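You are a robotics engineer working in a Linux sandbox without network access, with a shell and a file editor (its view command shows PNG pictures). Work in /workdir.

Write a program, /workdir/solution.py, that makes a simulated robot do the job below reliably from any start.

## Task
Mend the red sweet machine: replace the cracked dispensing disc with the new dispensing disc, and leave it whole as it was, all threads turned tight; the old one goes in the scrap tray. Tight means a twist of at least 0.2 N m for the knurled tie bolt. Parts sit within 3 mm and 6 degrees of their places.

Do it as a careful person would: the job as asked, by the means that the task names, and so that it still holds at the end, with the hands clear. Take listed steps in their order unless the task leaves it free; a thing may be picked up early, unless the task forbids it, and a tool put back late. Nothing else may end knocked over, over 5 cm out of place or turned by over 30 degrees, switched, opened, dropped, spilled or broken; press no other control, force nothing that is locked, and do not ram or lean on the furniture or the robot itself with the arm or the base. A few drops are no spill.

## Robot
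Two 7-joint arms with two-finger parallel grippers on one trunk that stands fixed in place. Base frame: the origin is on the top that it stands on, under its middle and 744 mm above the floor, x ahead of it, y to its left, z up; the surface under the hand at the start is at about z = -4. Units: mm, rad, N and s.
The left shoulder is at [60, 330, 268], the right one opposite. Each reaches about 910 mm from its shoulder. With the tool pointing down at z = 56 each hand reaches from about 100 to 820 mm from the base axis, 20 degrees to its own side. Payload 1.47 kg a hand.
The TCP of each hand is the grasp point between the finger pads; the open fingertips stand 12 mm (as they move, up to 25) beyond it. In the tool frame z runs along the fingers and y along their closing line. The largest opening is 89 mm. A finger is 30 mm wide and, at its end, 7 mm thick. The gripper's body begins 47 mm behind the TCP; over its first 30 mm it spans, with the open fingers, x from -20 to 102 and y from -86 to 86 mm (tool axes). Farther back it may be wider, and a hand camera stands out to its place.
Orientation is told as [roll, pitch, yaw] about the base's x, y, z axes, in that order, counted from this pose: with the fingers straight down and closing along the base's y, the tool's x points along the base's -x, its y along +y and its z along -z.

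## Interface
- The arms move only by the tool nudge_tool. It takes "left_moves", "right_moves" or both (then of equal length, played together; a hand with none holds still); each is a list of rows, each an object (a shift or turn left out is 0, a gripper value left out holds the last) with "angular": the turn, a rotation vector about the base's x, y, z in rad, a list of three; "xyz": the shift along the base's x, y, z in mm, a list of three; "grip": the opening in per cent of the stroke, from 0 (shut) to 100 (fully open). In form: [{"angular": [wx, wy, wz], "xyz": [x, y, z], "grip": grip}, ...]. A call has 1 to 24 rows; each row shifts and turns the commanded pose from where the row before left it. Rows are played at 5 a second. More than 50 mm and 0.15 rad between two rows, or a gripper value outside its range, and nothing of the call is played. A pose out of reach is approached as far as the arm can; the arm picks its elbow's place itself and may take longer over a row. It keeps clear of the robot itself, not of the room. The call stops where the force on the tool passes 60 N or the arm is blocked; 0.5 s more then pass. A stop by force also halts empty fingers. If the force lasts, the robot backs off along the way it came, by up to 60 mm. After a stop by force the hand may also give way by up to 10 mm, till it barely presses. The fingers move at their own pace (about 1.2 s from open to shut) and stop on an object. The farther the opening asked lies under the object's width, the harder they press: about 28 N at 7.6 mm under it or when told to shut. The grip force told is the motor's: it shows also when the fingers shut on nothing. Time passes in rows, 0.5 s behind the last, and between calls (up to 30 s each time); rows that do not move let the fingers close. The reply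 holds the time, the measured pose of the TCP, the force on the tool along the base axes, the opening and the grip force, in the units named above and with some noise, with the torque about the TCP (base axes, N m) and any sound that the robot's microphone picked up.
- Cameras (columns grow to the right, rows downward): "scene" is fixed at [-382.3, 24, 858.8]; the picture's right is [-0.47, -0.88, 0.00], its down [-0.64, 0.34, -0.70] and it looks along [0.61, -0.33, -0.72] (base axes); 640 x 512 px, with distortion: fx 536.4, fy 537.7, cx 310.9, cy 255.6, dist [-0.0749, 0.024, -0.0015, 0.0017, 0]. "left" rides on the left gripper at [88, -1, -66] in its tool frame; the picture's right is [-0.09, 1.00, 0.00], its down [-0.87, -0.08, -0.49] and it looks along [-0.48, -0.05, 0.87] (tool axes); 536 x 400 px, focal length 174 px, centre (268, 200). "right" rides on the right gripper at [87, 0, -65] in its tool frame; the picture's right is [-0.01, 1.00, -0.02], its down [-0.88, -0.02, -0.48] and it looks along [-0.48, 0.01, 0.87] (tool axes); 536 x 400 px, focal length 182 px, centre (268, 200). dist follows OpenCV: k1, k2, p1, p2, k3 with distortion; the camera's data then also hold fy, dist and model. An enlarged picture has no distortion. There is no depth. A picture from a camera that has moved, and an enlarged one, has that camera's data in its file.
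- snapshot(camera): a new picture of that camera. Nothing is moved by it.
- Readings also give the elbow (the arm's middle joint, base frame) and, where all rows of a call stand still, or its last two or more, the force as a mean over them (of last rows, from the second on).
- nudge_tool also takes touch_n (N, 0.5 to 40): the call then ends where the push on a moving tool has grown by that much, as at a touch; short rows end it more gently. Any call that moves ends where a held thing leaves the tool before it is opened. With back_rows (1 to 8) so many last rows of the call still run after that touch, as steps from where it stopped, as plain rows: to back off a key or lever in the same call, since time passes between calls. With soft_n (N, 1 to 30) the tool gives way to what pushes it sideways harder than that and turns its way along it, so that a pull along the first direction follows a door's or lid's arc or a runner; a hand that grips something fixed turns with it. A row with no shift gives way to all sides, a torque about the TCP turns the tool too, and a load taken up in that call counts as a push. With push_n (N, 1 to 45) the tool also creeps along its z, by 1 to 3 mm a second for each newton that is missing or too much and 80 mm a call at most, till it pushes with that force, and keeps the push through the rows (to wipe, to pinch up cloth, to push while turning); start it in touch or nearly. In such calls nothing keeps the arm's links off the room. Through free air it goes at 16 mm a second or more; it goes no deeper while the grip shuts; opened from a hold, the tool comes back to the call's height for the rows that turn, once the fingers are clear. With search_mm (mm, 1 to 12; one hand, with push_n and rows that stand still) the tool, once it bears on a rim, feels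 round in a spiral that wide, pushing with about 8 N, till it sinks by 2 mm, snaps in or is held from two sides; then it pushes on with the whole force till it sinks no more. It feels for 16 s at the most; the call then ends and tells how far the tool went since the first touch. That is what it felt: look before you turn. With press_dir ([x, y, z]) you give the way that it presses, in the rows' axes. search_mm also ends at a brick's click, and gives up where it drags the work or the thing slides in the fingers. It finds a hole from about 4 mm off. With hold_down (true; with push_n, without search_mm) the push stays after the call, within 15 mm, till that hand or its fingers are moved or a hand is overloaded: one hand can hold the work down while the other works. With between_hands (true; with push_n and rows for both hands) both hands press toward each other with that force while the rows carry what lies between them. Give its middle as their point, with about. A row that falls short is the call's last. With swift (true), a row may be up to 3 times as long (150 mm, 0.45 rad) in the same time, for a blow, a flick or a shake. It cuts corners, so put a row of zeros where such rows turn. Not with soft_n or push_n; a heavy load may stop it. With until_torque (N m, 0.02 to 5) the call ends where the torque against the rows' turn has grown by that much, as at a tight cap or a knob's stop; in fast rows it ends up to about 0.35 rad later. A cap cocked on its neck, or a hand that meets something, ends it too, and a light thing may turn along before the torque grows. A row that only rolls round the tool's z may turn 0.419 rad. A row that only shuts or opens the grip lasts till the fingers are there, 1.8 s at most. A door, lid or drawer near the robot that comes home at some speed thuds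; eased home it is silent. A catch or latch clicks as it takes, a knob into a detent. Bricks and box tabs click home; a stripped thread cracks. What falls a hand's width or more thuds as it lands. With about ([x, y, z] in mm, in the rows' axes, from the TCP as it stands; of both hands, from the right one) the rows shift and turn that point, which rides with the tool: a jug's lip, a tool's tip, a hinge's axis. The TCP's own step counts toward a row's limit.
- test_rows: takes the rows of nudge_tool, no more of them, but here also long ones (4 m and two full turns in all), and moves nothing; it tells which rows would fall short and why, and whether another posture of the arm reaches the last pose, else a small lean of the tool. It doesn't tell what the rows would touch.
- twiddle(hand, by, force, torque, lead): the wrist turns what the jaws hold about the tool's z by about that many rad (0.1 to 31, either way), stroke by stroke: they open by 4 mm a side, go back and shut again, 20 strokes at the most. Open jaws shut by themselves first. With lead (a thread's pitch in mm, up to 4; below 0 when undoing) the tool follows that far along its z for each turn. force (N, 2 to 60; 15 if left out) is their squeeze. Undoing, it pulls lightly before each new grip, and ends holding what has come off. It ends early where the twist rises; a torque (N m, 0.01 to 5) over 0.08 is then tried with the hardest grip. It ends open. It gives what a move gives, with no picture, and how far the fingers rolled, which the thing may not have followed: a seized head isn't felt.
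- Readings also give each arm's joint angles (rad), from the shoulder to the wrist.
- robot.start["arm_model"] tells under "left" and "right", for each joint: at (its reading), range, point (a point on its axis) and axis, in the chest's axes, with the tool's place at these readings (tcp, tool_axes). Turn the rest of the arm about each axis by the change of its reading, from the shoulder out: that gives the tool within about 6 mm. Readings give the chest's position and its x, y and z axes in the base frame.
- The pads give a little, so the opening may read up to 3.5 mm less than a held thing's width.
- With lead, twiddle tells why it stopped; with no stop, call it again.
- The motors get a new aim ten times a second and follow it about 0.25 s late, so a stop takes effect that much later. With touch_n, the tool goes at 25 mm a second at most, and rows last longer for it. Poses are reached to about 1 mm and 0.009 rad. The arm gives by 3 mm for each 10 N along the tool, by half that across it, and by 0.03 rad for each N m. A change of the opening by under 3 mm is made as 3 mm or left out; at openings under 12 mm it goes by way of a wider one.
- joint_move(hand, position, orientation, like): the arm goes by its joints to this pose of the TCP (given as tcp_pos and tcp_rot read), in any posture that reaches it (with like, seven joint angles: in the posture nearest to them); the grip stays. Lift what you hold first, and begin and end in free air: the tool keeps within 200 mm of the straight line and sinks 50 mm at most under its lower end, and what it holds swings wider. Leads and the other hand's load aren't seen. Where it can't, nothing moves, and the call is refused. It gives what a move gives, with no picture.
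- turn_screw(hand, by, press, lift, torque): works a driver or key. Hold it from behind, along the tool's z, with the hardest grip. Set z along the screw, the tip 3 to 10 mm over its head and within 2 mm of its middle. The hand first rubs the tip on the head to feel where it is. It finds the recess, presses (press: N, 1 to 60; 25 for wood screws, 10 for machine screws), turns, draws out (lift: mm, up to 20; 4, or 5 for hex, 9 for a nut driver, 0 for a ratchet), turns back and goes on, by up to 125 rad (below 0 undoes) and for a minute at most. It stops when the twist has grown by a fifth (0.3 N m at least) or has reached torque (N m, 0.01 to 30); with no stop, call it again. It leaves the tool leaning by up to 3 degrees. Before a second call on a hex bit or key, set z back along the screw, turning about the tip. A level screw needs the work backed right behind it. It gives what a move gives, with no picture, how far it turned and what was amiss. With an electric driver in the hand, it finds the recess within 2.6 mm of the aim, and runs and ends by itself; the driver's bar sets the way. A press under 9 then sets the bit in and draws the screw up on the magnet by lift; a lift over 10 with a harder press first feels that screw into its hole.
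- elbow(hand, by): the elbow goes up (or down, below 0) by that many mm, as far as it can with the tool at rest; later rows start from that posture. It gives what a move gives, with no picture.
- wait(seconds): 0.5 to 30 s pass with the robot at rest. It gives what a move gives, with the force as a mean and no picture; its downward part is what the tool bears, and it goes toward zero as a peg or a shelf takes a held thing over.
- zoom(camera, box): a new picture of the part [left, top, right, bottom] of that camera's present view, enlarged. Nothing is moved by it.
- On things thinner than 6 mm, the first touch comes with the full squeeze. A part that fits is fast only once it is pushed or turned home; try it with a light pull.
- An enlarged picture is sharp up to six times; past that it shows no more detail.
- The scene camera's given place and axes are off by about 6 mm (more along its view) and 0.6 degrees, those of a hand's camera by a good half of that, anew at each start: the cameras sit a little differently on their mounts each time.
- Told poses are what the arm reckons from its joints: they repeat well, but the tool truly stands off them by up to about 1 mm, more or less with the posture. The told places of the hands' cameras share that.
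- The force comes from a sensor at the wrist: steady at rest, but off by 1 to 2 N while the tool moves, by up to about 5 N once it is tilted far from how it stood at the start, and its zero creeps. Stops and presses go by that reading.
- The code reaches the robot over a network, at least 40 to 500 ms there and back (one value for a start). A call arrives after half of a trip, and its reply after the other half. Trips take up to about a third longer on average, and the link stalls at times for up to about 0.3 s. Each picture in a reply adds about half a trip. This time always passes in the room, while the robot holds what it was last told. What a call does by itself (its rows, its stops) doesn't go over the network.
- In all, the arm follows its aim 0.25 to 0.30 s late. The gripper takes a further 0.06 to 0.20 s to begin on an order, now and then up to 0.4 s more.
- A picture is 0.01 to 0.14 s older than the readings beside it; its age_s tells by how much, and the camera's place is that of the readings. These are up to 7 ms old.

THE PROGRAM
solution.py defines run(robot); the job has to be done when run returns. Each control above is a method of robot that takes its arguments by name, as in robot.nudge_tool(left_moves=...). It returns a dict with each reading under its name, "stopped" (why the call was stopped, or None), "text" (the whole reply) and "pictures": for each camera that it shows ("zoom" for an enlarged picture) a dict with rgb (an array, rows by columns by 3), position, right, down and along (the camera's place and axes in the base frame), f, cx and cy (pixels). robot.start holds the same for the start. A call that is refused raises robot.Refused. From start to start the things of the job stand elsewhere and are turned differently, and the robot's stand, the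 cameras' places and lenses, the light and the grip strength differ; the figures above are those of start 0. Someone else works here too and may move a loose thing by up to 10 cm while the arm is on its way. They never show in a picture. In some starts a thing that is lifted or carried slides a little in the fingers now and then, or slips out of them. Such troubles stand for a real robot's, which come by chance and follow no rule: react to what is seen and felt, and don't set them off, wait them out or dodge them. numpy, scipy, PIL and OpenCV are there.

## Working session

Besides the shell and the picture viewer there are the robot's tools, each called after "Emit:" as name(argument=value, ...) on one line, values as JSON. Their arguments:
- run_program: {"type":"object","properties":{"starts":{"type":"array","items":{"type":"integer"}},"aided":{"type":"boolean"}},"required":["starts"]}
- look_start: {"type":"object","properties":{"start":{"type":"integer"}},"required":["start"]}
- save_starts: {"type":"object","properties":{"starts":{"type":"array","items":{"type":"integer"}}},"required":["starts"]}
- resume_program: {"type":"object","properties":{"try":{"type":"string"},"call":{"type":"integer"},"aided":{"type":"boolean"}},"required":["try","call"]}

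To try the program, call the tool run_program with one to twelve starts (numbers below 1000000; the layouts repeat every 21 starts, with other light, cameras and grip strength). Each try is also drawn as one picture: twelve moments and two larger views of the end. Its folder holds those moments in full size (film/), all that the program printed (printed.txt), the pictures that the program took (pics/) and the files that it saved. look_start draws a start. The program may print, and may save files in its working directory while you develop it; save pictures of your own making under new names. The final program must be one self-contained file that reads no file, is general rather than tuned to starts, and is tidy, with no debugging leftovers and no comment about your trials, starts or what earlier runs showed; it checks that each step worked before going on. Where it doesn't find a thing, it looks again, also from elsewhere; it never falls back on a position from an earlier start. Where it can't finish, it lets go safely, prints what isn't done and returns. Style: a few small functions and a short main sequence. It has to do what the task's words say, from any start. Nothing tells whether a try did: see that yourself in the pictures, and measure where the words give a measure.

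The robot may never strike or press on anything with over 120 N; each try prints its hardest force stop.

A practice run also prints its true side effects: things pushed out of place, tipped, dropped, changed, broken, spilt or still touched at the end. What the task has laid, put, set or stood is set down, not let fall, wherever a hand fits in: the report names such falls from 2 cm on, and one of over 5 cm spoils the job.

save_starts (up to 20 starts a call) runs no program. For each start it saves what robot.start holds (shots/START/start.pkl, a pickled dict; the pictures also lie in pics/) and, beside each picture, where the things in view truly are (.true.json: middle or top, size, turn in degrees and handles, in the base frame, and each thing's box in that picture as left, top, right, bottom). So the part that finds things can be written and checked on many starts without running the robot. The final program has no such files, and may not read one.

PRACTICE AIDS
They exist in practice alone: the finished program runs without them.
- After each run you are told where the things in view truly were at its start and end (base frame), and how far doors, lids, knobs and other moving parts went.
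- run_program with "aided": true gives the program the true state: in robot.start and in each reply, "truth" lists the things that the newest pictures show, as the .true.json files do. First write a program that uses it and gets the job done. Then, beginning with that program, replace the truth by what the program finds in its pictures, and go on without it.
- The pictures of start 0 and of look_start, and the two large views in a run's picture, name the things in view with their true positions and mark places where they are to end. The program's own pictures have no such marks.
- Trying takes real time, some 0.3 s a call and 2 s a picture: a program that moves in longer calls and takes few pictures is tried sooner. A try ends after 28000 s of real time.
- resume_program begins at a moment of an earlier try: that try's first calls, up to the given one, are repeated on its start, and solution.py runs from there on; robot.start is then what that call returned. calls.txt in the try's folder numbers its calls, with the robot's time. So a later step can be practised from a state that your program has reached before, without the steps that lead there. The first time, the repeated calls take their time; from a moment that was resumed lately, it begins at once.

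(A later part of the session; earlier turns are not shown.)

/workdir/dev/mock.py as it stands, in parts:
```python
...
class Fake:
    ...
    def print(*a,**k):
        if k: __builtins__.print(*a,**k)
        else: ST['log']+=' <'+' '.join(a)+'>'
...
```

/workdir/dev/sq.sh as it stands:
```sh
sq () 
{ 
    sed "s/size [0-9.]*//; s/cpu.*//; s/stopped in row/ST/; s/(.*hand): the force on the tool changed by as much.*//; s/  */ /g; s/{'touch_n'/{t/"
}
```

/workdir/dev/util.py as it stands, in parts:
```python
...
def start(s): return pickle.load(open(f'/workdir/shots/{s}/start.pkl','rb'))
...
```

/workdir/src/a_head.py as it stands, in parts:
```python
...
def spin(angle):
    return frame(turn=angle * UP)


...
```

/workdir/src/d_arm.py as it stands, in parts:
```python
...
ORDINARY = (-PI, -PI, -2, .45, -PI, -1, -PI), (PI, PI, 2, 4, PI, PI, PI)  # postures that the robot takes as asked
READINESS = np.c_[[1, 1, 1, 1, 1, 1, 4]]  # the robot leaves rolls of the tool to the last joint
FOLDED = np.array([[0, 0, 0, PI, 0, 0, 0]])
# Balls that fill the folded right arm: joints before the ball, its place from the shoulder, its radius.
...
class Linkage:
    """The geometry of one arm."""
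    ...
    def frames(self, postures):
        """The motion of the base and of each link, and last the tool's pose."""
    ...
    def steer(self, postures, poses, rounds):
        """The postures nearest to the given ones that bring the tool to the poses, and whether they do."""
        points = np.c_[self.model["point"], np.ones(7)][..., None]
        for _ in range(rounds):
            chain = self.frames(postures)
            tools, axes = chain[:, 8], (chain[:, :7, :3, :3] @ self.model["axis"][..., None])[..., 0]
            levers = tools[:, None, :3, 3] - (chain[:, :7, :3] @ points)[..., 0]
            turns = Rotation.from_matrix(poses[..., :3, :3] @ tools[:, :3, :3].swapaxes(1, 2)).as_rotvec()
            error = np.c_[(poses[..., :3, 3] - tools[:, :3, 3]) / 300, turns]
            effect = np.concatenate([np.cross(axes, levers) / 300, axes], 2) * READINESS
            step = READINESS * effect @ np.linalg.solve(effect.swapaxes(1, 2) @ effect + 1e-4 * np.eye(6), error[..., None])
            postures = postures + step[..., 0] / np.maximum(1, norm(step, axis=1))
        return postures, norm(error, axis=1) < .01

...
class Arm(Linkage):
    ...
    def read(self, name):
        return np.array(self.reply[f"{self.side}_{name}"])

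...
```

```bash
cd /workdir; source dev/sq.sh; grep -A60 '===== tighten' runs/023_start3/log.txt | sq | cut -c1-220; for s in 5 11; do grep -A60 '===== tighten' runs/023_start$s/log.txt | grep until | sq | cut -c1-200; done; grep -h PRINT runs/023_start{3,5,11}/log.txt
```

```text
285 504.5 ===== tighten tie bolt
286 511.0 . joint l [ 0.93 -0.92 -0. 2.39 -0. 1.67 2.66] > [186.1 164.1 351.4] F [-0.1 0.2 0.4] T [-0.01 -0.03 0. ] w 41.9 
287 511.0 measure lid True score 0.44 [184.91 163.7 180.24] yaw -0.0 moved [-0.6 0.59 0.06] err [-0.09 -0.3 -0.24] true yaw -136.0 tilt 0 z [181.0, 219.0] 
288 512.5 . nudge l 2r [ -1.2 -0.6 -77.8] 0.00 > [185.2 163.1 273.5] F [-0.2 0.3 0.5] T [-0.03 -0.04 0.01] w 41.9 
289 514.4 . nudge l 6r [ -0.3 0.4 -21.9] 0.00 {t: 4} > [184.5 163.6 251.4] F [-0.1 0.6 0.4] T [-0.08 -0.02 0. ] w 41.9 
290 515.6 . nudge l 1r [0. 0. 0.] 0.00 > [184.8 163.5 251.6] F [1. 0.7 0.6] T [-0.03 -0.09 -0.01] w 29.2 
291 517.4 . nudge l 6r [0. 0. 0.] -1.50 {'push_n': 3, 'until_torque': 0.13} > [185.6 163.1 251.5] F [ 2.5 -0.8 2.5] T [-0.1 -0.01 0.01] w 29.2 
291 517.4 DRIFT 90 gap 28 [ 0.93 -1. -0.01 2.71 0. 1.43 2.65] [ 1.3 -1.03 -0.26 2.7 -0.22 1.46 1.42]
292 518.6 . nudge l 1r [0. 0. 0.] 0.00 > [184.5 163.9 250.2] F [0.1 1. 0.3] T [-0.13 0. 0. ] w 41.9 
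293 519.9 . nudge l 3r [0. 0. 0.] 1.21 > [184.4 163.8 250.3] F [0.1 0.3 0.9] T [-0.02 -0.01 0. ] w 41.9 
293 519.9 DRIFT 89 gap 27 [ 1.32 -1.04 -0.27 2.71 -0.23 1.46 1.44] [ 0.95 -1. -0.02 2.72 -0.01 1.43 2.39]
294 521.1 . nudge l 3r [ 0.1 -0.2 0.9] 0.28 > [185. 163.1 251.3] F [-0.2 0.5 0.7] T [-0.06 -0.05 0. ] w 41.9 
295 522.5 . nudge l 1r [0. 0. 0.] 0.00 > [185. 163.4 250.9] F [1.4 1.1 0.6] T [-0.11 -0.02 -0.01] w 29.2 
296 527.0 . nudge l 19r [0. 0. 0.] -5.60 {'push_n': 3, 'until_torque': 0.13} > [184.5 163.6 250.3] F [0.4 3.3 3.1] T [-0.32 0.05 0.02] w 29.2 
296 527.0 DRIFT 348 gap -48 [ 0.87 -1. 0.04 2.72 0.04 1.43 2.61] [ 2.23 -1.51 -0.66 2.63 -0.71 1.91 -1.97]
297 528.6 . nudge l 1r [0. 0. 0.] 0.00 > [184.4 163.6 250.2] F [0. 0.2 0.4] T [-0.02 -0.01 0. ] w 41.9 
298 531.8 . nudge l 12r [0. 0. 0.] 4.58 > [184.5 163.5 248.7] F [-0.1 0.5 0.6] T [-0.06 -0.02 0.01] w 41.9 
298 531.8 DRIFT 345 gap 25 [ 2.24 -1.51 -0.66 2.63 -0.71 1.91 -1.97] [ 0.88 -0.99 0.04 2.72 0.03 1.42 1.61]
299 534.0 . nudge l 8r [0. 0.1 1.8] 1.01 > [184.7 163.5 250.3] F [-0.4 0.3 0.4] T [-0.03 -0.08 0. ] w 41.9 
299 534.0 DRIFT 71 gap 26 [ 0.88 -0.99 0.04 2.72 0.03 1.42 1.61] [ 0.56 -1.04 0.25 2.71 0.22 1.46 2.4 ]
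300 535.4 . nudge l 1r [0. 0. 0.] 0.00 > [185. 163.6 250.3] F [1.5 0.7 0.4] T [-0.05 -0.11 0.01] w 29.2 
301 539.8 . nudge l 19r [0. 0. 0.] -5.60 {'push_n': 3, 'until_torque': 0.13} > [184.6 163.7 249.6] F [-0.2 1.5 1.1] T [ 0.01 -0.06 -0.02] w 29.2 
301 539.8 DRIFT 359 gap -6 [ 0.56 -1.04 0.25 2.71 0.22 1.45 2.39] [ 2.02 -1.37 -0.62 2.66 -0.62 1.76 -2.14]
302 541.1 . nudge l 1r [0. 0. 0.] 0.00 > [184.6 163.6 249.6] F [-0.1 0.5 -0.1] T [-0.06 -0.03 0. ] w 41.9 
303 544.1 . nudge l 12r [0. 0. 0.] 4.51 > [184.3 163.1 248.9] F [-0.3 0.5 0.3] T [-0.05 -0.06 0. ] w 41.9 
303 544.1 DRIFT 332 gap 26 [ 2.04 -1.38 -0.62 2.66 -0.63 1.77 -2.12] [ 0.7 -1.01 0.15 2.72 0.14 1.44 1.4 ]
304 546.3 . nudge l 8r [0.2 0.5 0.9] 1.09 > [184.5 163.9 250. ] F [-0.4 0.8 0.3] T [-0.1 -0.08 0. ] w 41.9 
304 546.3 DRIFT 71 gap 27 [ 0.7 -1.01 0.15 2.72 0.14 1.44 1.4 ] [ 0.36 -1.1 0.38 2.71 0.34 1.5 2.25]
305 547.8 . nudge l 1r [0. 0. 0.] 0.00 > [184.8 164. 250.2] F [1.3 0.9 0.2] T [-0.08 -0.09 0.01] w 29.2 
306 552.2 . nudge l 19r [0. 0. 0.] -5.60 {'push_n': 3, 'until_torque': 0.13} > [184.3 163.7 249.3] F [-3.4 -2.1 1.7] T [-0.07 -0.11 -0.02] w 29.2 
306 552.2 DRIFT 364 gap 16 [ 0.37 -1.1 0.37 2.71 0.34 1.5 2.25] [ 1.89 -1.29 -0.58 2.68 -0.56 1.68 -2.24]
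307 553.4 . nudge l 1r [0. 0. 0.] 0.00 > [184.4 163.8 249. ] F [0.3 0.7 0.4] T [-0.08 0.03 0. ] w 41.9 
308 556.2 . nudge l 11r [0. 0. 0.] 4.47 > [185. 164.2 248.9] F [-0.5 0.7 0.4] T [-0.08 -0.08 -0.01] w 41.9 
308 556.2 DRIFT 330 gap 26 [ 1.9 -1.3 -0.58 2.68 -0.56 1.68 -2.22] [ 0.55 -1.03 0.26 2.71 0.23 1.46 1.26]
309 558.7 . nudge l 9r [-0.5 -0.6 0.1] 1.12 > [184.2 163.4 248.6] F [-0.2 0.4 0.2] T [-0.04 -0.04 -0.01] w 41.9 
309 558.7 DRIFT 77 gap 25 [ 0.55 -1.03 0.26 2.71 0.23 1.46 1.26] [ 0.22 -1.15 0.46 2.69 0.42 1.55 2.13]
310 560.1 . nudge l 1r [0. 0. 0.] 0.00 > [184.9 163.6 249.1] F [2.3 1.1 0.3] T [-0.08 -0.1 -0.01] w 28.8 
311 564.5 . nudge l 19r [0. 0. 0.] -5.60 {'push_n': 3, 'until_torque': 0.13} > [184.5 163.6 248.1] F [1. 4.6 4.4] T [-0.23 0.05 0.01] w 28.8 
311 564.5 DRIFT 362 gap 25 [ 0.22 -1.15 0.46 2.69 0.42 1.55 2.13] [ 1.78 -1.23 -0.53 2.69 -0.5 1.61 -2.32]
312 566.2 . nudge l 1r [0. 0. 0.] 0.00 > [184.6 163.7 248.1] F [-0.5 0.5 0.6] T [-0.05 -0.1 0. ] w 41.9 
313 569.0 . nudge l 11r [0. 0. 0.] 4.46 > [183.9 162.5 247.4] F [-0.2 0.4 0.4] T [-0.04 -0.05 0. ] w 41.9 
313 569.0 DRIFT 320 gap 24 [ 1.78 -1.23 -0.54 2.69 -0.5 1.62 -2.33] [ 0.45 -1.06 0.34 2.71 0.29 1.48 1.18]
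314 571.4 . nudge l 9r [0.6 1.1 0.9] 1.14 > [185.1 164.5 248.9] F [-0.3 0.8 0.4] T [-0.1 -0.05 0. ] w 41.9 
314 571.4 DRIFT 86 gap 25 [ 0.45 -1.06 0.34 2.71 0.29 1.48 1.18] [ 0.1 -1.21 0.52 2.69 0.49 1.61 2.05]
315 572.8 . nudge l 1r [0. 0. 0.] 0.00 > [185.1 164.3 248.4] F [0.9 0.7 0.7] T [-0.08 -0.06 -0.01] w 29.2 
316 577.3 . nudge l 19r [0. 0. 0.] -5.60 {'push_n': 3, 'until_torque': 0.13} > [184.1 164.1 247.5] F [-0.2 1.7 0.8] T [-0.2 0.05 0.01] w 29.2 
316 577.3 DRIFT 357 gap 24 [ 0.1 -1.2 0.52 2.69 0.49 1.6 2.05] [ 1.7 -1.19 -0.49 2.7 -0.46 1.57 -2.39]
317 578.5 . nudge l 1r [0. 0. 0.] 0.00 > [184.1 164.2 247.4] F [-0.1 0.4 0.4] T [-0.04 -0.03 -0.01] w 41.9 
318 581.3 . nudge l 11r [0. 0. 0.] 4.43 > [184.5 163.8 247.3] F [-0.1 0.8 0.2] T [-0.11 -0.02 0. ] w 41.9 
318 581.3 DRIFT 309 gap 24 [ 1.69 -1.19 -0.49 2.7 -0.46 1.57 -2.38] [ 0.37 -1.08 0.38 2.7 0.33 1.5 1.09]
319 583.8 . nudge l 9r [ 0. -0.2 0.3] 1.17 > [184.3 164.2 247.2] F [0. 0.9 0.6] T [-0.12 -0.01 -0.01] w 41.9 
319 583.8 DRIFT 88 gap 15 [ 0.37 -1.08 0.38 2.7 0.33 1.5 1.09] [ 0.02 -1.25 0.56 2.69 0.53 1.64 1.99]
320 585.2 . nudge l 1r [0. 0. 0.] 0.00 > [184.8 164. 247.6] F [1.8 1.1 0.8] T [-0.09 -0.06 -0.01] w 29.2 
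321 590.6 . nudge l 24r [0. 0. 0.] -3.73 {'push_n': 3, 'until_torque': 0.13} > [184.5 162.3 246.8] F [ 0.6 -3.4 3. ] T [-0.1 0.14 0.01] w 29.2 
322 593.6 . nudge l 12r [0. 0. 0.] -1.87 {'push_n': 3, 'until_torque': 0.13} > [184.3 163.9 246.3] F [-2.8 -0.6 4. ] T [-0.03 -0.08 0. ] w 29.2 
322 593.6 DRIFT 354 gap 24 [ 0.02 -1.25 0.56 2.69 0.53 1.64 1.99] [ 1.64 -1.16 -0.47 2.71 -0.43 1.55 -2.43]
323 595.5 . nudge l 1r [0. 0. 0.] 0.00 > [184.3 164. 246.3] F [0.1 0.6 0.4] T [-0.08 -0.01 -0.01] w 41.9 
324 598.3 . nudge l 11r [0. 0. 0.] 4.42 > [184.6 163.7 245.8] F [0. 0.5 0.4] T [-0.06 -0.02 -0.01] w 41.9 
324 598.3 DRIFT 308 gap 23 [ 1.64 -1.16 -0.47 2.71 -0.43 1.55 -2.44] [ 0.31 -1.11 0.41 2.71 0.37 1.51 1.03]
325 600.7 . nudge l 9r [-0.1 -0.1 1.1] 1.18 > [184.7 164.3 246.4] F [0.2 0.4 1.1] T [-0.03 0.02 -0.01] w 41.9 
325 600.7 DRIFT 91 gap 7 [ 0.31 -1.11 0.41 2.71 0.37 1.51 1.03] [-0.03 -1.28 0.57 2.68 0.56 1.67 1.94]
290 603.0 . nudge l 6r [0. 0. 0.] -1.50 {'push_n': 3, 'until_torque': 0.13} > [160.1 162.2 238.3] F [-4.2 6.1 4. ] T [-0.22 0.07 0.02] w 27.2 
295 614.1 . nudge l 19r [0. 0. 0.] -5.60 {'push_n': 3, 'until_torque': 0.13} > [162.2 161.8 237.9] F [2.2 5.4 3.1] T [-0.14 0.1 -0.03] w 27.2 
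300 627.9 . nudge l 19r [0. 0. 0.] -5.60 {'push_n': 3, 'until_torque': 0.13} > [161.9 161.7 236.3] F [3.1 5.5 1.7] T [-0.59 0.31 0.02] w 27.2 
305 641.6 . nudge l 19r [0. 0. 0.] -5.60 {'push_n': 3, 'until_torque': 0.13} > [162.1 161.5 235.1] F [3.1 4.2 1.8] T [-0.13 0.26 0.01] w 27.2 
310 656.1 . nudge l 19r [0. 0. 0.] -5.60 {'push_n': 3, 'until_torque': 0.13} > [161.8 161.6 235. ] F [1. 2.5 0.2] T [-0.31 0.14 0.02] w 27.6 
315 669.5 . nudge l 19r [0. 0. 0.] -5.60 {'push_n': 3, 'until_torque': 0.13} > [161.8 161.5 234.5] F [1.3 5.9 3.2] T [-0.14 0. 0.02] w 27.6 
320 684.5 . nudge l 24r [0. 0. 0.] -3.73 {'push_n': 3, 'until_torque': 0.13} > [161.8 161.8 233.7] F [3.1 4.9 4. ] T [0.09 0.36 0.02] w 27.2 
321 686.2 . nudge l 12r [0. 0. 0.] -1.87 {'push_n': 3, 'until_torque': 0.13} > [161.8 161.8 233.7] F [ 1. 0.4 -0.3] T [-0.55 -0.33 -0.11] w 27.2 ST 4 (left hand): the torque grew by the amount asked; 
303 532.6 . nudge l 6r [0. 0. 0.] -1.50 {'push_n': 3, 'until_torque': 0.13} > [206.9 72.7 257.2] F [ 3.9 -0.6 4.2] T [-0.03 -0.14 0.03] w 29.6 
308 542.7 . nudge l 19r [0. 0. 0.] -5.60 {'push_n': 3, 'until_torque': 0.13} > [205.1 73.9 254.5] F [1.6 0.2 4.2] T [-0.17 0.12 0.02] w 29.6 
313 555.7 . nudge l 19r [0. 0. 0.] -5.60 {'push_n': 3, 'until_torque': 0.13} > [205.3 73.8 254.4] F [2.9 0.7 3.8] T [-0.01 -0.08 0.03] w 29.6 
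318 568.1 . nudge l 19r [0. 0. 0.] -5.60 {'push_n': 3, 'until_torque': 0.13} > [205.3 73.7 253.4] F [1.6 0.4 3.3] T [ 0.13 -0.22 0. ] w 29.6 
323 580.6 . nudge l 19r [0. 0. 0.] -5.60 {'push_n': 3, 'until_torque': 0.13} > [205.1 74.3 251.7] F [0.2 3.5 5. ] T [-0.06 0.15 0.02] w 29.9 
328 593.2 . nudge l 19r [0. 0. 0.] -5.60 {'push_n': 3, 'until_torque': 0.13} > [205. 74.7 251. ] F [2.2 0.6 3.4] T [-0.12 0.16 0.02] w 29.6 
333 605.8 . nudge l 24r [0. 0. 0.] -3.73 {'push_n': 3, 'until_torque': 0.13} > [206. 72.2 250.6] F [ 0.6 -0.1 0.4] T [-0.05 -0.02 -0.16] w 29.6 ST 20 (left hand): the torque grew by the amount asked; 
338 617.2 . nudge l 24r [0. 0. 0.] -0.70 {'push_n': 9, 'until_torque': 0.35} > [206. 73.6 251. ] F [ 0.6 -0.1 -0.1] T [-0.01 -0.07 -0.07] w 29.6 ST 14 (left hand): the torque grew by the amount asked;
```

```bash
cd /workdir; source dev/sq.sh; for r in 022_start3 022_start0 022_start1 017_start3; do echo $r; grep -c DRIFT runs/$r/log.txt;  grep -B2 -m2 DRIFT runs/$r/log.txt | sq | cut -c1-200; grep -A3 -m1 '== unscrew' runs/$r/log.txt | sq | cut -c1-200; done; for s in 13 16 19 17 12 14 4 0 8; do echo $s; grep -A14 -m1 '===== unscrew' runs/023_start$s/log.txt | grep -E 'joint|DRIFT|5.60|1.50 ' | sq | cut -c1-140; done
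```

```text
022_start3
5
 34 79.3 . nudge l 6r [ 0.2 -0.1 -22.2] -0.00 {t: 4} > [185.2 162.9 246.4] F [ 0.2 0. -0.5] T [0.03 0.02 0. ] w 41.9 
 35 81.5 . nudge l 8r [0. 0. 0.] 2.90 > [185.3 163.2 246.7] F [-0.3 0. 0. ] T [ 0. -0.04 0. ] w 41.9 
 35 81.5 DRIFT 217 gap 28 [ 1.69 -1.17 -0.5 2.7 -0.45 1.57 -2.71] [ 0.81 -1. 0.09 2.72 0.07 1.42 -0.44]
--
 52 97.1 . nudge l 1r [0. 0. 0.] 0.00 > [185.3 163.6 247.2] F [-0.2 -0.1 -0.3] T [ 0.03 -0.04 0. ] w 41.9 
 53 98.3 . nudge l 3r [0. 0. 0.] -1.12 > [185.7 163.4 246.4] F [ 0.1 -0.2 -0.6] T [ 0.04 0.01 -0.01] w 41.9 
 53 98.3 DRIFT 71 gap 28 [ 0.49 -1.05 0.3 2.72 0.26 1.46 0.45] [ 0.82 -1. 0.07 2.73 0.06 1.41 -0.44]
022_start0
5
 35 85.6 . nudge r 6r [ -0.3 -0.3 -21.6] -0.01 {t: 4} > [ 183.5 -159.3 234.3] F [-0.1 -0.1 -0.1] T [ 0.01 -0.02 -0.01] w 40.4 
 36 87.9 . nudge r 8r [0. 0. 0.] 2.90 > [ 183.3 -159.4 234.1] F [ 0.1 -0.3 0. ] T [0.04 0. 0. ] w 40.4 
 36 87.9 DRIFT 175 gap 29 [ 0.19 -1.17 0.52 2.72 0.47 1.53 2.23] [ 1.03 -1. -0.07 2.76 -0.05 1.37 -0.07]
--
 53 104.3 . nudge r 1r [0. 0. 0.] 0.00 > [ 183.2 -159.3 234.1] F [-0.1 -0.1 -0.2] T [ 0.01 0. -0.01] w 40.0 
 54 105.6 . nudge r 3r [0. 0. 0.] -1.12 > [ 183.3 -159.2 234.2] F [-0.2 -0.1 0. ] T [ 0.02 -0.03 0. ] w 40.0 
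 54 105.6 DRIFT 79 gap 29 [ 1.36 -1.04 -0.3 2.75 -0.26 1.42 -0.94] [ 1.03 -0.99 -0.07 2.76 -0.06 1.38 -0.05]
022_start1
1
 33 86.3 . nudge r 6r [ -0.6 -0.3 -22.9] -0.00 {t: 4} > [ 434. -168.1 252.9] F [ 0.2 -0.1 -0.1] T [0.01 0.04 0. ] w 43.7 
 34 88.7 . nudge r 8r [0. 0. 0.] 2.90 > [ 434. -168.4 253. ] F [ 0.3 0. -0.3] T [0.01 0.07 0.01] w 43.7 
 34 88.7 DRIFT 55 gap 27 [-0.67 -0.41 0.95 2.19 0.35 1.23 2.73] [-0.2 -0.27 0.55 2.2 0.15 1.17 0. ]
017_start3
0
 32 65.9 ===== unscrew 
 32 65.9 PRINT The job is not finished: the knob is out of reach.
 32 65.9 end sweet machine body [179.0, 169.0, 53.0] -137.0 0 [-4.0, 110.0]
 32 65.9 end new dispensing disc [27.0, 115.0, 10.0] 85.0 0 [-4.0, 24.0]
13
 38 84.0 . joint r [ 0.92 -0.91 0.02 2.41 0.02 1.64 2.68] > [ 182.7 -156.2 344. ] F [ 0.2 0.2 -0.5] T [-0.04 0.03 0. ] w 88.8 
 43 91.9 . nudge r 11r [0. 0. 0.] 1.50 {'push_n': 9} > [ 182.5 -155.7 243.6] F [-5.7 -6.3 11.4] T [ 0.05 0.09 -0.01] w 29.7 
 43 91.9 DRIFT 84 gap 28 [ 0.92 -0.98 0.04 2.73 0.03 1.39 2.67] [ 1.27 -1.01 -0.23 2.72 -0.19 1.42 1.42]
 45 95.5 DRIFT 93 gap 23 [ 1.27 -1.01 -0.23 2.73 -0.19 1.41 1.42] [ 1.63 -1.12 -0.47 2.72 -0.42 1.5 0.43]
 46 100.2 DRIFT 197 gap 27 [ 1.63 -1.12 -0.47 2.72 -0.42 1.5 0.43] [ 0.82 -0.98 0.1 2.73 0.08 1.4 2.61]
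 48 105.2 . nudge r 14r [0. 0. 0.9] 5.60 > [ 183.1 -155.6 243.9] F [-0.8 -1.3 -0.5] T [0.21 0.12 0.01] w 29.1 
16
 36 80.8 . joint r [-0.2 -0.71 0.15 2.57 0.02 1.53 2.79] > [ 272.6 -345. 242.5] F [ 0.1 -0.1 0.2] T [0.02 0.02 0. ] w 88.7 
 37 82.5 . joint r [ 0.6 -0.9 0.3 2.38 0.23 1.64 2.72] > [ 159.9 -120. 340.6] F [-0.1 -0.2 0.2] T [0.03 0. 0.01] w 88.7 
 42 90.5 . nudge r 11r [0. 0. 0.] 1.50 {'push_n': 9} > [ 160.2 -119.7 240.5] F [-1.7 -4.5 8.8] T [-0.09 0.06 -0.01] w 28.8 
 42 90.5 DRIFT 82 gap 28 [ 0.62 -0.96 0.37 2.69 0.31 1.39 2.71] [ 0.99 -0.89 0.11 2.7 0.08 1.34 1.46]
 44 93.5 DRIFT 78 gap 24 [ 0.99 -0.89 0.11 2.7 0.08 1.34 1.46] [ 1.33 -0.9 -0.16 2.71 -0.13 1.33 0.44]
 45 98.1 DRIFT 174 gap 28 [ 1.33 -0.9 -0.16 2.71 -0.13 1.33 0.44] [ 0.56 -0.99 0.41 2.69 0.35 1.41 2.67]
19
 38 85.5 . joint r [-0.04 -0.58 0.11 2.36 0.01 1.33 -0.93] > [ 376.1 -309.8 301.8] F [-0.5 -0.2 -0.2] T [ 0.02 -0.08 0. ] w 89.0 
 39 89.5 . joint r [ 1.68 -1.12 0.03 2.5 0.03 1.76 2.04] > [ 33.2 -175.6 335.3] F [0.4 0.2 0. ] T [-0.04 0.05 -0.01] w 89.0 
 44 97.4 . nudge r 11r [0. 0. 0.] 1.50 {'push_n': 9} > [ 32.9 -176. 236.3] F [ 2.7 -7.2 9.2] T [-0.2 0.03 0. ] w 28.2 
 44 97.4 DRIFT 118 gap 25 [ 1.67 -1.26 0.05 2.84 0.04 1.56 2.04] [ 2.09 -1.29 -0.21 2.83 -0.2 1.6 0.87]
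 46 100.2 DRIFT 98 gap -8 [ 2.09 -1.29 -0.21 2.83 -0.2 1.6 0.87] [ 2.48 -1.42 -0.42 2.82 -0.42 1.71 0.03]
 47 104.8 DRIFT 247 gap 29 [ 2.48 -1.42 -0.42 2.82 -0.42 1.71 0.03] [ 1.57 -1.27 0.11 2.84 0.11 1.57 1.96]
17
 35 80.0 . joint r [ 1.25 -0.9 0.04 2.44 0.03 1.6 2.68] > [ 112.7 -115.8 332.7] F [-0.4 0.4 -0.2] T [-0.06 -0.06 0. ] w 88.7 
 40 88.3 . nudge r 11r [0. 0. 0.] 1.50 {'push_n': 9} > [ 111.8 -116.3 233. ] F [-4.2 -6.5 10.1] T [-0.12 0.03 -0.02] w 27.9 
 40 88.3 DRIFT 83 gap 28 [ 1.25 -0.95 0.06 2.75 0.05 1.34 2.67] [ 1.59 -0.97 -0.19 2.74 -0.16 1.36 1.41]
 42 91.4 DRIFT 92 gap 25 [ 1.59 -0.97 -0.19 2.74 -0.16 1.36 1.4 ] [ 1.94 -1.06 -0.45 2.73 -0.39 1.43 0.39]
 43 96.1 DRIFT 192 gap 29 [ 1.94 -1.06 -0.45 2.73 -0.39 1.43 0.39] [ 1.17 -0.95 0.13 2.74 0.1 1.35 2.62]
 45 101.0 . nudge r 14r [0. 0. 0.9] 5.60 > [ 113.1 -115.1 234.5] F [ 3.2 -1.2 1.4] T [-0.09 0. 0.01] w 27.9 
12
 34 76.3 . joint r [ 0.49 -0.13 -0.15 1.82 -0.02 1.45 2.79] > [ 475.6 -187.1 354. ] F [-0.2 -0.1 0.3] T [ 0.02 -0.03 0. ] w 88.7 
 39 84.8 . nudge r 11r [0. 0. 0.] 1.50 {'push_n': 9} > [ 475.8 -187.3 254.7] F [-3.8 -1. 8.9] T [-0.1 0.14 -0.03] w 30.0 
 41 87.9 . nudge r 4r [0. 0. 0.] 1.50 > [ 475.3 -187.1 249.2] F [-0.2 0.5 0. ] T [-0.07 -0.03 0. ] w 42.8 
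 44 98.6 . nudge r 14r [0. 0. 0.9] 5.60 > [ 475.6 -187.1 254.5] F [ 1.1 0.7 -3. ] T [-0.04 -0.02 0.03] w 30.0 
14
 37 79.4 . joint r [ 0.26 0.34 -0.1 1.25 0.04 1.56 2.78] > [ 615.6 -226.9 354.9] F [-0.2 0.3 -0.3] T [-0.03 -0.03 -0.01] w 88.7 
 42 87.0 . nudge r 11r [0. 0. 0.] 1.50 {'push_n': 9} > [ 615.4 -226.9 255.3] F [-1.4 -2.1 9.4] T [-0.11 0.2 -0.03] w 30.4 
 47 99.7 . nudge r 14r [0. 0. 0.9] 5.60 > [ 615.2 -226.5 255.9] F [ 0.4 0.3 -2.5] T [-0.03 -0.02 -0.01] w 30.1 
 47 99.7 DRIFT 47 gap 29 [ 0.3 0.31 -0.14 1.56 0.04 1.27 2.78] [-0.26 0.36 0.54 1.55 -0.19 1.3 -2.68]
4
 36 95.0 . joint r [ 1.66 -0.13 -0.27 1.87 -0.04 1.4 2.8 ] > [148.9 102.8 335.7] F [-0.1 0. 0. ] T [ 0.01 -0.01 0. ] w 88.7 
 41 105.1 . nudge r 11r [0. 0. 0.] 1.50 {'push_n': 9} > [150.4 103.2 236.4] F [-1.5 -1.9 7.9] T [-0.17 -0.01 -0.02] w 27.9 
 43 109.1 . nudge r 4r [0. 0. 0.] 1.50 > [150.3 102.4 231.2] F [-0.1 0. -0.2] T [ 0. -0.02 0.01] w 40.5 
 46 120.1 . nudge r 14r [0. 0. 0.9] 5.60 > [149.7 102.7 236.4] F [-2.9 1. 0.3] T [ 0.01 -0.04 -0.01] w 27.9 
 48 124.5 DRIFT 225 gap -26 [ 1.7 -0.1 -0.33 2.12 -0.03 1.11 -2.82] [ 3.06 -0.96 -1.26 2.05 -0.9 1.52 -3.06]
0
 36 85.5 . joint r [ 0.46 -0.98 0.26 2.44 0.22 1.67 2.72] > [ 183.5 -160.4 334.6] F [ 0. -0.1 -0.3] T [ 0.02 -0.01 -0.01] w 88.8 
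 41 94.0 . nudge r 11r [0. 0. 0.] 1.50 {'push_n': 9} > [ 183.9 -159.7 235. ] F [-0.7 -1.5 9.5] T [-0.12 0.13 -0.04] w 27.1 
 41 94.0 DRIFT 82 gap 30 [ 0.49 -1.05 0.33 2.74 0.29 1.44 2.7 ] [ 0.87 -0.99 0.06 2.76 0.04 1.38 1.49]
 43 97.5 DRIFT 81 gap 24 [ 0.87 -0.99 0.06 2.76 0.04 1.38 1.49] [ 1.22 -1.02 -0.21 2.77 -0.18 1.38 0.52]
 44 102.2 DRIFT 173 gap 28 [ 1.22 -1.02 -0.21 2.77 -0.18 1.38 0.52] [ 0.44 -1.06 0.36 2.74 0.32 1.45 2.66]
 46 107.2 . nudge r 14r [0. 0. 0.9] 5.60 > [ 183.7 -160.7 235.5] F [-0.7 -1.6 0.3] T [ 0.16 0.05 -0.02] w 27.1 
8
 35 75.2 . joint r [ 0.78 -0.95 0.06 2.41 0.05 1.68 2.74] > [ 185. -173.2 348.5] F [-0.2 0.3 0.1] T [-0.03 -0.02 0. ] w 88.7 
 40 83.3 . nudge r 11r [0. 0. 0.] 1.50 {'push_n': 9} > [ 184.8 -172.7 249.1] F [-0.1 -2.8 8.9] T [-0.35 -0.08 0.02] w 29.9 
 40 83.3 DRIFT 90 gap 27 [ 0.79 -1.04 0.08 2.73 0.07 1.44 2.74] [ 1.17 -1.06 -0.18 2.73 -0.16 1.46 1.52]
 42 86.6 DRIFT 98 gap 23 [ 1.16 -1.06 -0.18 2.73 -0.16 1.46 1.52] [ 1.54 -1.16 -0.42 2.73 -0.38 1.54 0.57]
 43 91.2 DRIFT 205 gap 29 [ 1.54 -1.16 -0.42 2.73 -0.38 1.54 0.57] [ 0.7 -1.05 0.13 2.73 0.12 1.45 2.68]
 45 96.0 . nudge r 14r [0. 0. 0.9] 5.60 > [ 185.1 -173. 251.4] F [ 2.4 -4.3 -2.3] T [ 0.12 -0.18 0.03] w 29.9 
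```

```bash
cd /workdir; grep -l twiddle runs/*/calls.txt | head -20; grep -h twiddle runs/0{0,1}*/calls.txt | cut -c1-260 | head -20; source dev/sq.sh; grep -h -A1 twidd runs/022*/log.txt | sq | cut -c1-420 | head -30
```

```text
runs/004_start10/calls.txt
runs/005_start10/calls.txt
runs/006_start10/calls.txt
runs/007_start10/calls.txt
runs/008_start10/calls.txt
runs/009_start10/calls.txt
runs/010_start10/calls.txt
runs/011_start10/calls.txt
runs/012_start10/calls.txt
runs/022_start0/calls.txt
runs/022_start1/calls.txt
runs/022_start3/calls.txt
15 76.3 s twiddle
18 140.7 s twiddle
15 76.3 s twiddle
18 140.7 s twiddle
15 76.3 s twiddle
18 140.7 s twiddle
15 76.3 s twiddle
18 140.7 s twiddle
15 76.3 s twiddle
18 140.7 s twiddle
15 76.3 s twiddle
18 140.7 s twiddle
15 76.3 s twiddle
18 140.7 s twiddle
15 76.3 s twiddle
18 140.7 s twiddle
15 76.3 s twiddle
18 140.7 s twiddle
 56 132.1 . twidd r [ 2.17 -1.47 -0.68 2.68 -0.71 1.83 -3.06] > [ 183.4 -160.1 235.5] F [-0.1 0. -0.1] T [ 0. -0.02 -0.01] w 41.2 
 56 132.1 . TEXT ['fingers rolled: -6.999', 'strokes: 3']
--
 58 171.2 . twidd r [ 1.13 -1. -0.13 2.76 -0.12 1.38 -1.03] {'torque': 0.3} > [ 182.8 -159.3 234. ] F [-0.3 -0.1 -0.1] T [ 0. -0.04 -0.01] w 41.2 the twist at the wrist rose to the torque asked for 
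 58 171.2 . TEXT ['fingers rolled: 8.604', 'strokes: 5', 'stopped: the twist at the wrist rose to the torque asked for']
--
 93 216.1 . twidd r [ 1.02 -0.98 -0.05 2.76 -0.05 1.37 -0.76] {'torque': 0.3} > [ 184.2 -157.6 234.1] F [-0.3 0. -0.2] T [-0.01 -0.05 0. ] w 41.2 the twist at the wrist rose to the torque asked for 
 93 216.1 . TEXT ['fingers rolled: 0.297', 'strokes: 2', 'stopped: the twist at the wrist rose to the torque asked for']
--
 54 146.6 . twidd r [ 0.09 -0.23 0.29 2.2 0.07 1.17 -0.66] > [ 434.1 -167.7 253.7] F [ 0.5 0.2 -0.1] T [-0.02 0.08 -0.01] w 45.2 
 54 146.6 . TEXT ['fingers rolled: -6.999', 'strokes: 4']
--
 56 186.5 . twidd r [ 0.05 -0.22 0.34 2.19 0.07 1.18 0.71] {'torque': 0.3} > [ 434.3 -167.8 252.1] F [ 0.3 -0.2 -0.3] T [ 0.03 0.06 -0.01] w 45.2 the twist at the wrist rose to the torque asked for 
 56 186.5 . TEXT ['fingers rolled: 8.43', 'strokes: 5', 'stopped: the twist at the wrist rose to the torque asked for']
--
 91 235.4 . twidd r [ 0.08 -0.22 0.3 2.19 0.07 1.18 0.57] {'torque': 0.3} > [ 433.9 -167.9 251.8] F [ 0.5 -0.2 -0.4] T [ 0.03 0.1 -0.01] w 45.2 the twist at the wrist rose to the torque asked for 
 91 235.4 . TEXT ['fingers rolled: 0.803', 'strokes: 2', 'stopped: the twist at the wrist rose to the torque asked for']
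--
 55 124.2 . twidd l [-0.28 -1.43 0.65 2.65 0.68 1.83 2.59] > [184.5 163.5 247.7] F [ 0. 0.5 -0.5] T [-0.07 -0.01 0. ] w 43.9 
 55 124.2 . TEXT ['fingers rolled: -6.999', 'strokes: 3']
--
 57 162.0 . twidd l [ 0.37 -1.1 0.36 2.72 0.34 1.49 0.62] {'torque': 0.3} > [185.1 163.3 246.3] F [-0.4 0.4 -0.3] T [-0.05 -0.07 -0.01] w 43.9 the twist at the wrist rose to the torque asked for 
 57 162.0 . TEXT ['fingers rolled: 8.604', 'strokes: 5', 'stopped: the twist at the wrist rose to the torque asked for']
--
 92 206.9 . twidd l [ 0.3 -1.12 0.41 2.71 0.39 1.51 0.87] {'torque': 0.3} > [185.2 163.5 246.1] F [-0.2 0.5 -0.1] T [-0.07 -0.05 0. ] w 43.9 the twist at the wrist rose to the torque asked for 
 92 206.9 . TEXT ['fingers rolled: 0.646', 'strokes: 2', 'stopped: the twist at the wrist rose to the torque asked for']
```

```bash
cd /workdir; python3 - <<'E'
import sys; sys.path.insert(0,'dev'); from ed import *
sub("READINESS = np.c_[[1, 1, 1, 1, 1, 1, 4]]  # the robot leaves rolls of the tool to the last joint\n","")
sub(", 2) * READINESS",", 2)"); sub("READINESS * effect","effect")
E
cat > /tmp/d.py <<'E'
exec(open('/workdir/dev/lib.py').read())
a=Linkage('left',util.start(3))
for q,r,want in (([1.01,-1,-.07,2.73,-.05,1.41,-2.68],5.6,'[-0.62 -1.68 0.66 2.6 0.78 2.1 1.7]'),([0.87,-1,0.04,2.72,0.04,1.43,2.61],-5.6,'[ 2.23 -1.51 -0.66 2.63 -0.71 1.91 -1.97]'),([2.24,-1.51,-0.66,2.63,-0.71,1.91,-1.97],5.6,'[ 0.56 -1.04 0.25 2.71 0.22 1.46 2.4 ]')):
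    q=np.array([q]); T=a.frames(q)[0,8]
    for k in np.linspace(0,r,14):
        P=spin(k)@T; P[:3,3]=T[:3,3]; q=a.steer(q,P,3)[0]
    print(q,want)
E
python3 /tmp/d.py
```

```text
[[-0.61 -1.67  0.67  2.61  0.78  2.08  1.7 ]] [-0.62 -1.68 0.66 2.6 0.78 2.1 1.7]
[[ 2.5  -1.71 -0.65  2.6  -0.78  2.12 -1.75]] [ 2.23 -1.51 -0.66 2.63 -0.71 1.91 -1.97]
[[ 0.59 -1.03  0.23  2.71  0.2   1.45  2.4 ]] [ 0.56 -1.04 0.25 2.71 0.22 1.46 2.4 ]
```

```bash
cd /workdir; source dev/sq.sh; for s in 3 5 11; do echo $s; grep -E "until|twidd" runs/023_start$s/log.txt | tail -4 | sq | cut -c1-230; done; grep -h -E 'measure (scrap|new)|find_on|find_again' runs/023*/log.txt | grep -v 'find_on_table \(machine\|bolt\)' | sq | sed 's/true yaw.*//' | awk '{$1="";$2="";print}' | sort | cut -c1-150
```

```text
3
327 607.6 . nudge l 24r [0. 0. 0.] -3.73 {'push_n': 3, 'until_torque': 0.13} > [184.5 162.3 245.9] F [-2.7 -5.2 2.6] T [-0.27 0.16 0. ] w 29.2 
328 610.6 . nudge l 12r [0. 0. 0.] -1.87 {'push_n': 3, 'until_torque': 0.13} > [184.1 164.1 245.6] F [-0.9 0. 1.3] T [-0.23 0.14 0. ] w 29.2 
333 621.0 . nudge l 24r [0. 0. 0.] -3.73 {'push_n': 3, 'until_torque': 0.13} > [186.1 163.4 246.3] F [0.6 0.5 2.3] T [ 0.26 0.21 -0.11] w 29.2 ST 10 (left hand): the torque grew by the amount asked; the commanded pose is now the m
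338 632.2 . nudge l 24r [0. 0. 0.] -0.70 {'push_n': 9, 'until_torque': 0.35} > [185. 163.1 245.8] F [-0.2 0.2 1.6] T [ 0.02 0.18 -0.21] w 28.8 ST 16 (left hand): the torque grew by the amount asked; the commanded pose is now the m
5
315 669.5 . nudge l 19r [0. 0. 0.] -5.60 {'push_n': 3, 'until_torque': 0.13} > [161.8 161.5 234.5] F [1.3 5.9 3.2] T [-0.14 0. 0.02] w 27.6 
320 684.5 . nudge l 24r [0. 0. 0.] -3.73 {'push_n': 3, 'until_torque': 0.13} > [161.8 161.8 233.7] F [3.1 4.9 4. ] T [0.09 0.36 0.02] w 27.2 
321 686.2 . nudge l 12r [0. 0. 0.] -1.87 {'push_n': 3, 'until_torque': 0.13} > [161.8 161.8 233.7] F [ 1. 0.4 -0.3] T [-0.55 -0.33 -0.11] w 27.2 ST 4 (left hand): the torque grew by the amount asked; the commanded pose is now the 
326 699.5 . nudge l 24r [0. 0. 0.] -0.70 {'push_n': 9, 'until_torque': 0.35} > [161.6 161.1 233.9] F [ 3.8 -0.6 -0.2] T [-0.26 0.05 -0.03] w 27.6 ST 14 (left hand): the torque grew by the amount asked; the commanded pose is now th
11
323 580.6 . nudge l 19r [0. 0. 0.] -5.60 {'push_n': 3, 'until_torque': 0.13} > [205.1 74.3 251.7] F [0.2 3.5 5. ] T [-0.06 0.15 0.02] w 29.9 
328 593.2 . nudge l 19r [0. 0. 0.] -5.60 {'push_n': 3, 'until_torque': 0.13} > [205. 74.7 251. ] F [2.2 0.6 3.4] T [-0.12 0.16 0.02] w 29.6 
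333 605.8 . nudge l 24r [0. 0. 0.] -3.73 {'push_n': 3, 'until_torque': 0.13} > [206. 72.2 250.6] F [ 0.6 -0.1 0.4] T [-0.05 -0.02 -0.16] w 29.6 ST 20 (left hand): the torque grew by the amount asked; the commanded pose is now the 
338 617.2 . nudge l 24r [0. 0. 0.] -0.70 {'push_n': 9, 'until_torque': 0.35} > [206. 73.6 251. ] F [ 0.6 -0.1 -0.1] T [-0.01 -0.07 -0.07] w 29.6 ST 14 (left hand): the torque grew by the amount asked; the commanded pose is now the
  find_again lid None score 0.42 [ 91.6 -106.43 168.4 ] yaw -0.0 moved [-21.24 9.38 -0.78] err [-0.4 0.57 0.29]
  find_again lid None score 0.45 [ 637.13 -211.52 186.94] yaw -0.0 moved [19.96 18.79 0.11] err [0.13 0.48 0.33]
  find_again lid None score 0.47 [ 461.53 -199.89 186.87] yaw -0.0 moved [-13.02 -16.11 -0.42] err [-0.47 -0.89 0.04]
  find_on_table leaflet None score 0.25 [-309.88 -99.39 -9.84] yaw 66.9
  find_on_table leaflet None score 0.34 [323.91 -21.81 -11. ] yaw -91.0
  find_on_table leaflet None score 0.38 [-179.4 -454.74 -8.84] yaw 95.4
  find_on_table leaflet None score 0.43 [465.26 -27.97 -4.34] yaw -69.8
  find_on_table leaflet None score 0.44 [351.81 87.53 -1.42] yaw -2.4
  find_on_table leaflet None score 0.44 [431.38 102.02 -0.62] yaw -6.1
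  find_on_table leaflet None score 0.45 [465.85 -64.14 -7.95] yaw -75.8
  find_on_table leaflet None score 0.46 [466.83 422.12 -1.89] yaw -93.5
  find_on_table leaflet None score 0.46 [467.98 360.3 -5.11] yaw -76.8
  find_on_table leaflet None score 0.50 [352.49 298.47 1. ] yaw -71.9
  find_on_table leaflet None score 0.51 [518.23 523.75 -7.18] yaw -89.3
  find_on_table leaflet None score 0.56 [462.31 205.92 0.74] yaw -66.9
  find_on_table new disc None score 0.28 [ -92.87 -404.31 -11. ] yaw 115.6 err [-9.87 2.69 -2.76]
  find_on_table new disc None score 0.28 [ 732.72 -413.44 -11. ] yaw 43.3 err [10.72 -4.44 -4.49]
  find_on_table new disc None score 0.28 [204.47 8.66 -7.93] yaw 55.0 err [-0.53 0.66 0.21]
  find_on_table new disc None score 0.30 [ -34.47 -226.24 -7.04] yaw 13.3 err [0.53 4.76 1.02]
  find_on_table new disc None score 0.30 [ 134.35 -438.95 -5.48] yaw 115.3 err [2.35 4.05 1.9 ]
  find_on_table new disc None score 0.34 [ 25.13 114.4 -6.61] yaw 82.0 err [-1.87 -0.6 -2.32]
  find_on_table new disc None score 0.34 [ 89.45 -479.33 -6.05] yaw 85.3 err [-0.55 -9.33 -1.57]
  find_on_table new disc None score 0.36 [-44.01 145.23 -11. ] yaw 9.9 err [-8.01 2.23 -6.06]
  find_on_table new disc None score 0.40 [ 647.66 -363.47 -10.11] yaw 108.6 err [ 4.66 -3.47 -5.92]
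  find_on_table new disc None score 0.40 [-17.68 196.35 -6.81] yaw 9.2 err [-4.68 -0.65 -3.79]
  find_on_table new disc None score 0.48 [ 152.64 -156.12 1. ] yaw 68.2 err [ 0.64 -0.12 6.1 ]
  find_on_table new disc None score 0.50 [320.44 -40.86 -6.66] yaw 64.9 err [1.44 0.14 3.4 ]
  find_on_table scrap tray None score 0.34 [ 276.25 -563.9 -3.22] yaw 104.6 err [ 3.25 -2.9 0.68]
  find_on_table scrap tray None score 0.36 [ 879.24 -231.09 -10.82] yaw 164.5
  find_on_table scrap tray None score 0.36 [ 95.45 152.34 1. ] yaw 97.0
  find_on_table scrap tray None score 0.40 [ 127.96 -617.59 -11. ] yaw 106.7
  find_on_table scrap tray None score 0.41 [ 224.95 -381.8 -10.76] yaw 93.9 err [-2.05 -0.8 -1. ]
  find_on_table scrap tray None score 0.42 [ 223.95 -204.76 -10.27] yaw 76.3
  find_on_table scrap tray None score 0.42 [ 237.09 -588.98 -5.18] yaw 94.4 err [2.09 6.02 1.27]
  find_on_table scrap tray None score 0.46 [307.55 216.12 -11. ] yaw 35.8
  find_on_table scrap tray None score 0.47 [ 302.63 -358.35 1. ] yaw 109.2
  find_on_table scrap tray None score 0.49 [ 257.3 -141.58 -6.82] yaw 104.1 err [ 1.3 -2.58 -3.58]
  find_on_table scrap tray None score 0.49 [ 885.96 -246.03 -3.09] yaw 165.9
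  find_on_table scrap tray None score 0.51 [ 172.27 -128.78 -11. ] yaw 107.3
  measure new disc True score 0.59 [161.63 162.07 74.4 ] yaw 168.2 moved [ 0.19 -0.24 -0.14] err [-0.37 -0.93 1.08]
  measure new disc True score 0.61 [ 642.36 -359.62 -3.72] yaw 107.6 moved [-5.3 3.85 -0.57] err [-0.64 0.38 0.28]
  measure new disc True score 0.62 [ 722.18 -408.15 -5.27] yaw 44.7 moved [-10.54 5.3 0.22] err [0.18 0.85 0.9 ]
  measure new disc True score 0.62 [-36.2 143.42 -4.6 ] yaw 8.9 moved [ 7.81 -1.81 -0.65] err [-0.2 0.42 0.08]
  measure new disc True score 0.62 [185.08 163.44 79.29] yaw 102.6 moved [-0.04 0.12 -0.06] err [ 0.08 0.44 -0.19]
  measure new disc True score 0.62 [203.85 74.01 81.12] yaw 91.1 moved [-0.63 0.22 -0.31] err [-1.15 0.01 -1.05]
  measure new disc True score 0.62 [204.42 7.69 -7.51] yaw 56.8 moved [-0.04 -0.97 -0.21] err [-0.58 -0.31 0.4 ]
  measure new disc True score 0.62 [319.21 -40.45 -10.46] yaw 64.9 moved [-1.23 0.41 -0.84] err [ 0.21 0.55 -0.42]
  measure new disc True score 0.63 [ 26.63 115.85 -4.22] yaw 84.7 moved [ 1.5 1.45 -0.26] err [-0.37 0.85 0.29]
  measure new disc True score 0.63 [-13.03 198.5 -4.46] yaw 13.8 moved [ 0.55 1.04 -0.13] err [-0.03 1.5 -1.63]
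  measure new disc True score 0.64 [ 151.97 -155.82 -6.16] yaw 68.6 moved [-0.67 0.31 -1.66] err [-0.03 0.18 -1.25]
  measure new disc True score 0.64 [-13.58 197.46 -4.33] yaw 13.9 moved [ 4.1 1.11 -0.69] err [-0.58 0.46 -1.51]
  measure new disc True score 0.64 [-36.01 143.97 -4.67] yaw 8.9 moved [ 0.19 0.56 -0.08] err [-0.01 0.97 0.01]
  measure new disc True score 0.65 [ -35.1 -230.34 -9.1 ] yaw 15.4 moved [-0.63 -4.11 -0.75] err [-0.1 0.66 -0.46]
  measure new disc True score 0.65 [ 26.48 115.7 -3.88] yaw 84.8 moved [-0.15 -0.15 0.35] err [-0.52 0.7 0.64]
  measure new disc True score 0.66 [ -83.5 -407.72 -7.32] yaw 110.6 moved [ 9.37 -3.41 -0.56] err [-0.5 -0.72 0.73]
  measure new disc True score 0.68 [ 130.91 -443.79 -8.09] yaw 117.5 moved [-3.44 -4.84 -0.97] err [-1.09 -0.79 -0.73]
  measure new disc True score 0.68 [ 90.13 -470.46 -3.19] yaw 83.9 moved [ 0.68 8.87 -1.29] err [ 0.13 -0.46 1.46]
  measure scrap tray True score 0.42 [ 223.38 -206.77 0.55] yaw 76.9 moved [-0.57 -2.01 4.2 ] err [-0.62 1.23 2.43]
  measure scrap tray True score 0.42 [ 227.35 -382.38 -11.35] yaw 94.6 moved [ 2.4 -0.58 -3. ] err [ 0.35 -1.38 -1.58]
  measure scrap tray True score 0.42 [ 232.54 -594.63 -2.15] yaw 95.6 moved [-4.55 -5.65 4.97] err [-2.46 0.37 4.3 ]
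  measure scrap tray True score 0.43 [ 88.67 160.77 -13.07] yaw 96.0 moved [-6.78 8.43 -5.78] err [ 1.67 -0.23 -5.71]
  measure scrap tray True score 0.44 [ 174.16 -124.91 -6.52] yaw 107.7 moved [ 0.02 0.49 -4.56] err [-1.84 4.09 -1.31]
  measure scrap tray True score 0.44 [ 222.9 -206.59 8.34] yaw 78.1 moved [-0.15 -0.18 1.75] err [-1.1 1.41 10.22]
  measure scrap tray True score 0.44 [ 223.04 -206.41 6.59] yaw 76.9 moved [-0.33 0.36 6.03] err [-0.96 1.59 8.47]
  measure scrap tray True score 0.44 [ 869.11 -229.58 -11.46] yaw 164.4 moved [-10.13 1.52 -5.96] err [ 0.11 1.42 -4.72]
  measure scrap tray True score 0.44 [ 881.66 -246.85 -2.68] yaw 168.4 moved [-4.31 -0.82 0.48] err [-0.34 -1.85 0.65]
  measure scrap tray True score 0.44 [310.37 212.08 -13.38] yaw 36.7 moved [ 2.82 -4.04 -3.76] err [ 3.37 -3.92 -3.09]
  measure scrap tray True score 0.45 [ 174.14 -125.4 -1.96] yaw 107.7 moved [1.87 3.37 1.99] err [-1.86 3.6 3.25]
  measure scrap tray True score 0.45 [ 175.74 -126.89 0.71] yaw 107.7 moved [ 1.58 -1.98 7.23] err [-0.26 2.11 5.92]
  measure scrap tray True score 0.46 [ 128.81 -608.37 -5.54] yaw 108.6 moved [0.85 9.22 1.22] err [-1.19 0.63 2.34]
  measure scrap tray True score 0.46 [ 300.49 -362.26 -9.68] yaw 108.4 moved [-2.14 -3.91 -5.18] err [-1.51 -1.26 -2.57]
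  measure scrap tray True score 0.47 [ 255.46 -137.35 -2.08] yaw 103.7 moved [-1.84 4.23 1.88] err [-0.54 1.65 1.16]
  measure scrap tray True score 0.47 [ 255.47 -139.37 -7.23] yaw 103.6 moved [ 0.01 -2.02 -5.15] err [-0.53 -0.37 -4. ]
  measure scrap tray True score 0.47 [ 257.93 -139.11 -6.08] yaw 103.7 moved [2.47 0.25 1.15] err [ 1.93 -0.11 -2.85]
  measure scrap tray True score 0.48 [ 272.29 -561.96 2.49] yaw 106.2 moved [-3.96 1.94 4.39] err [-0.71 -0.96 6.39]
```

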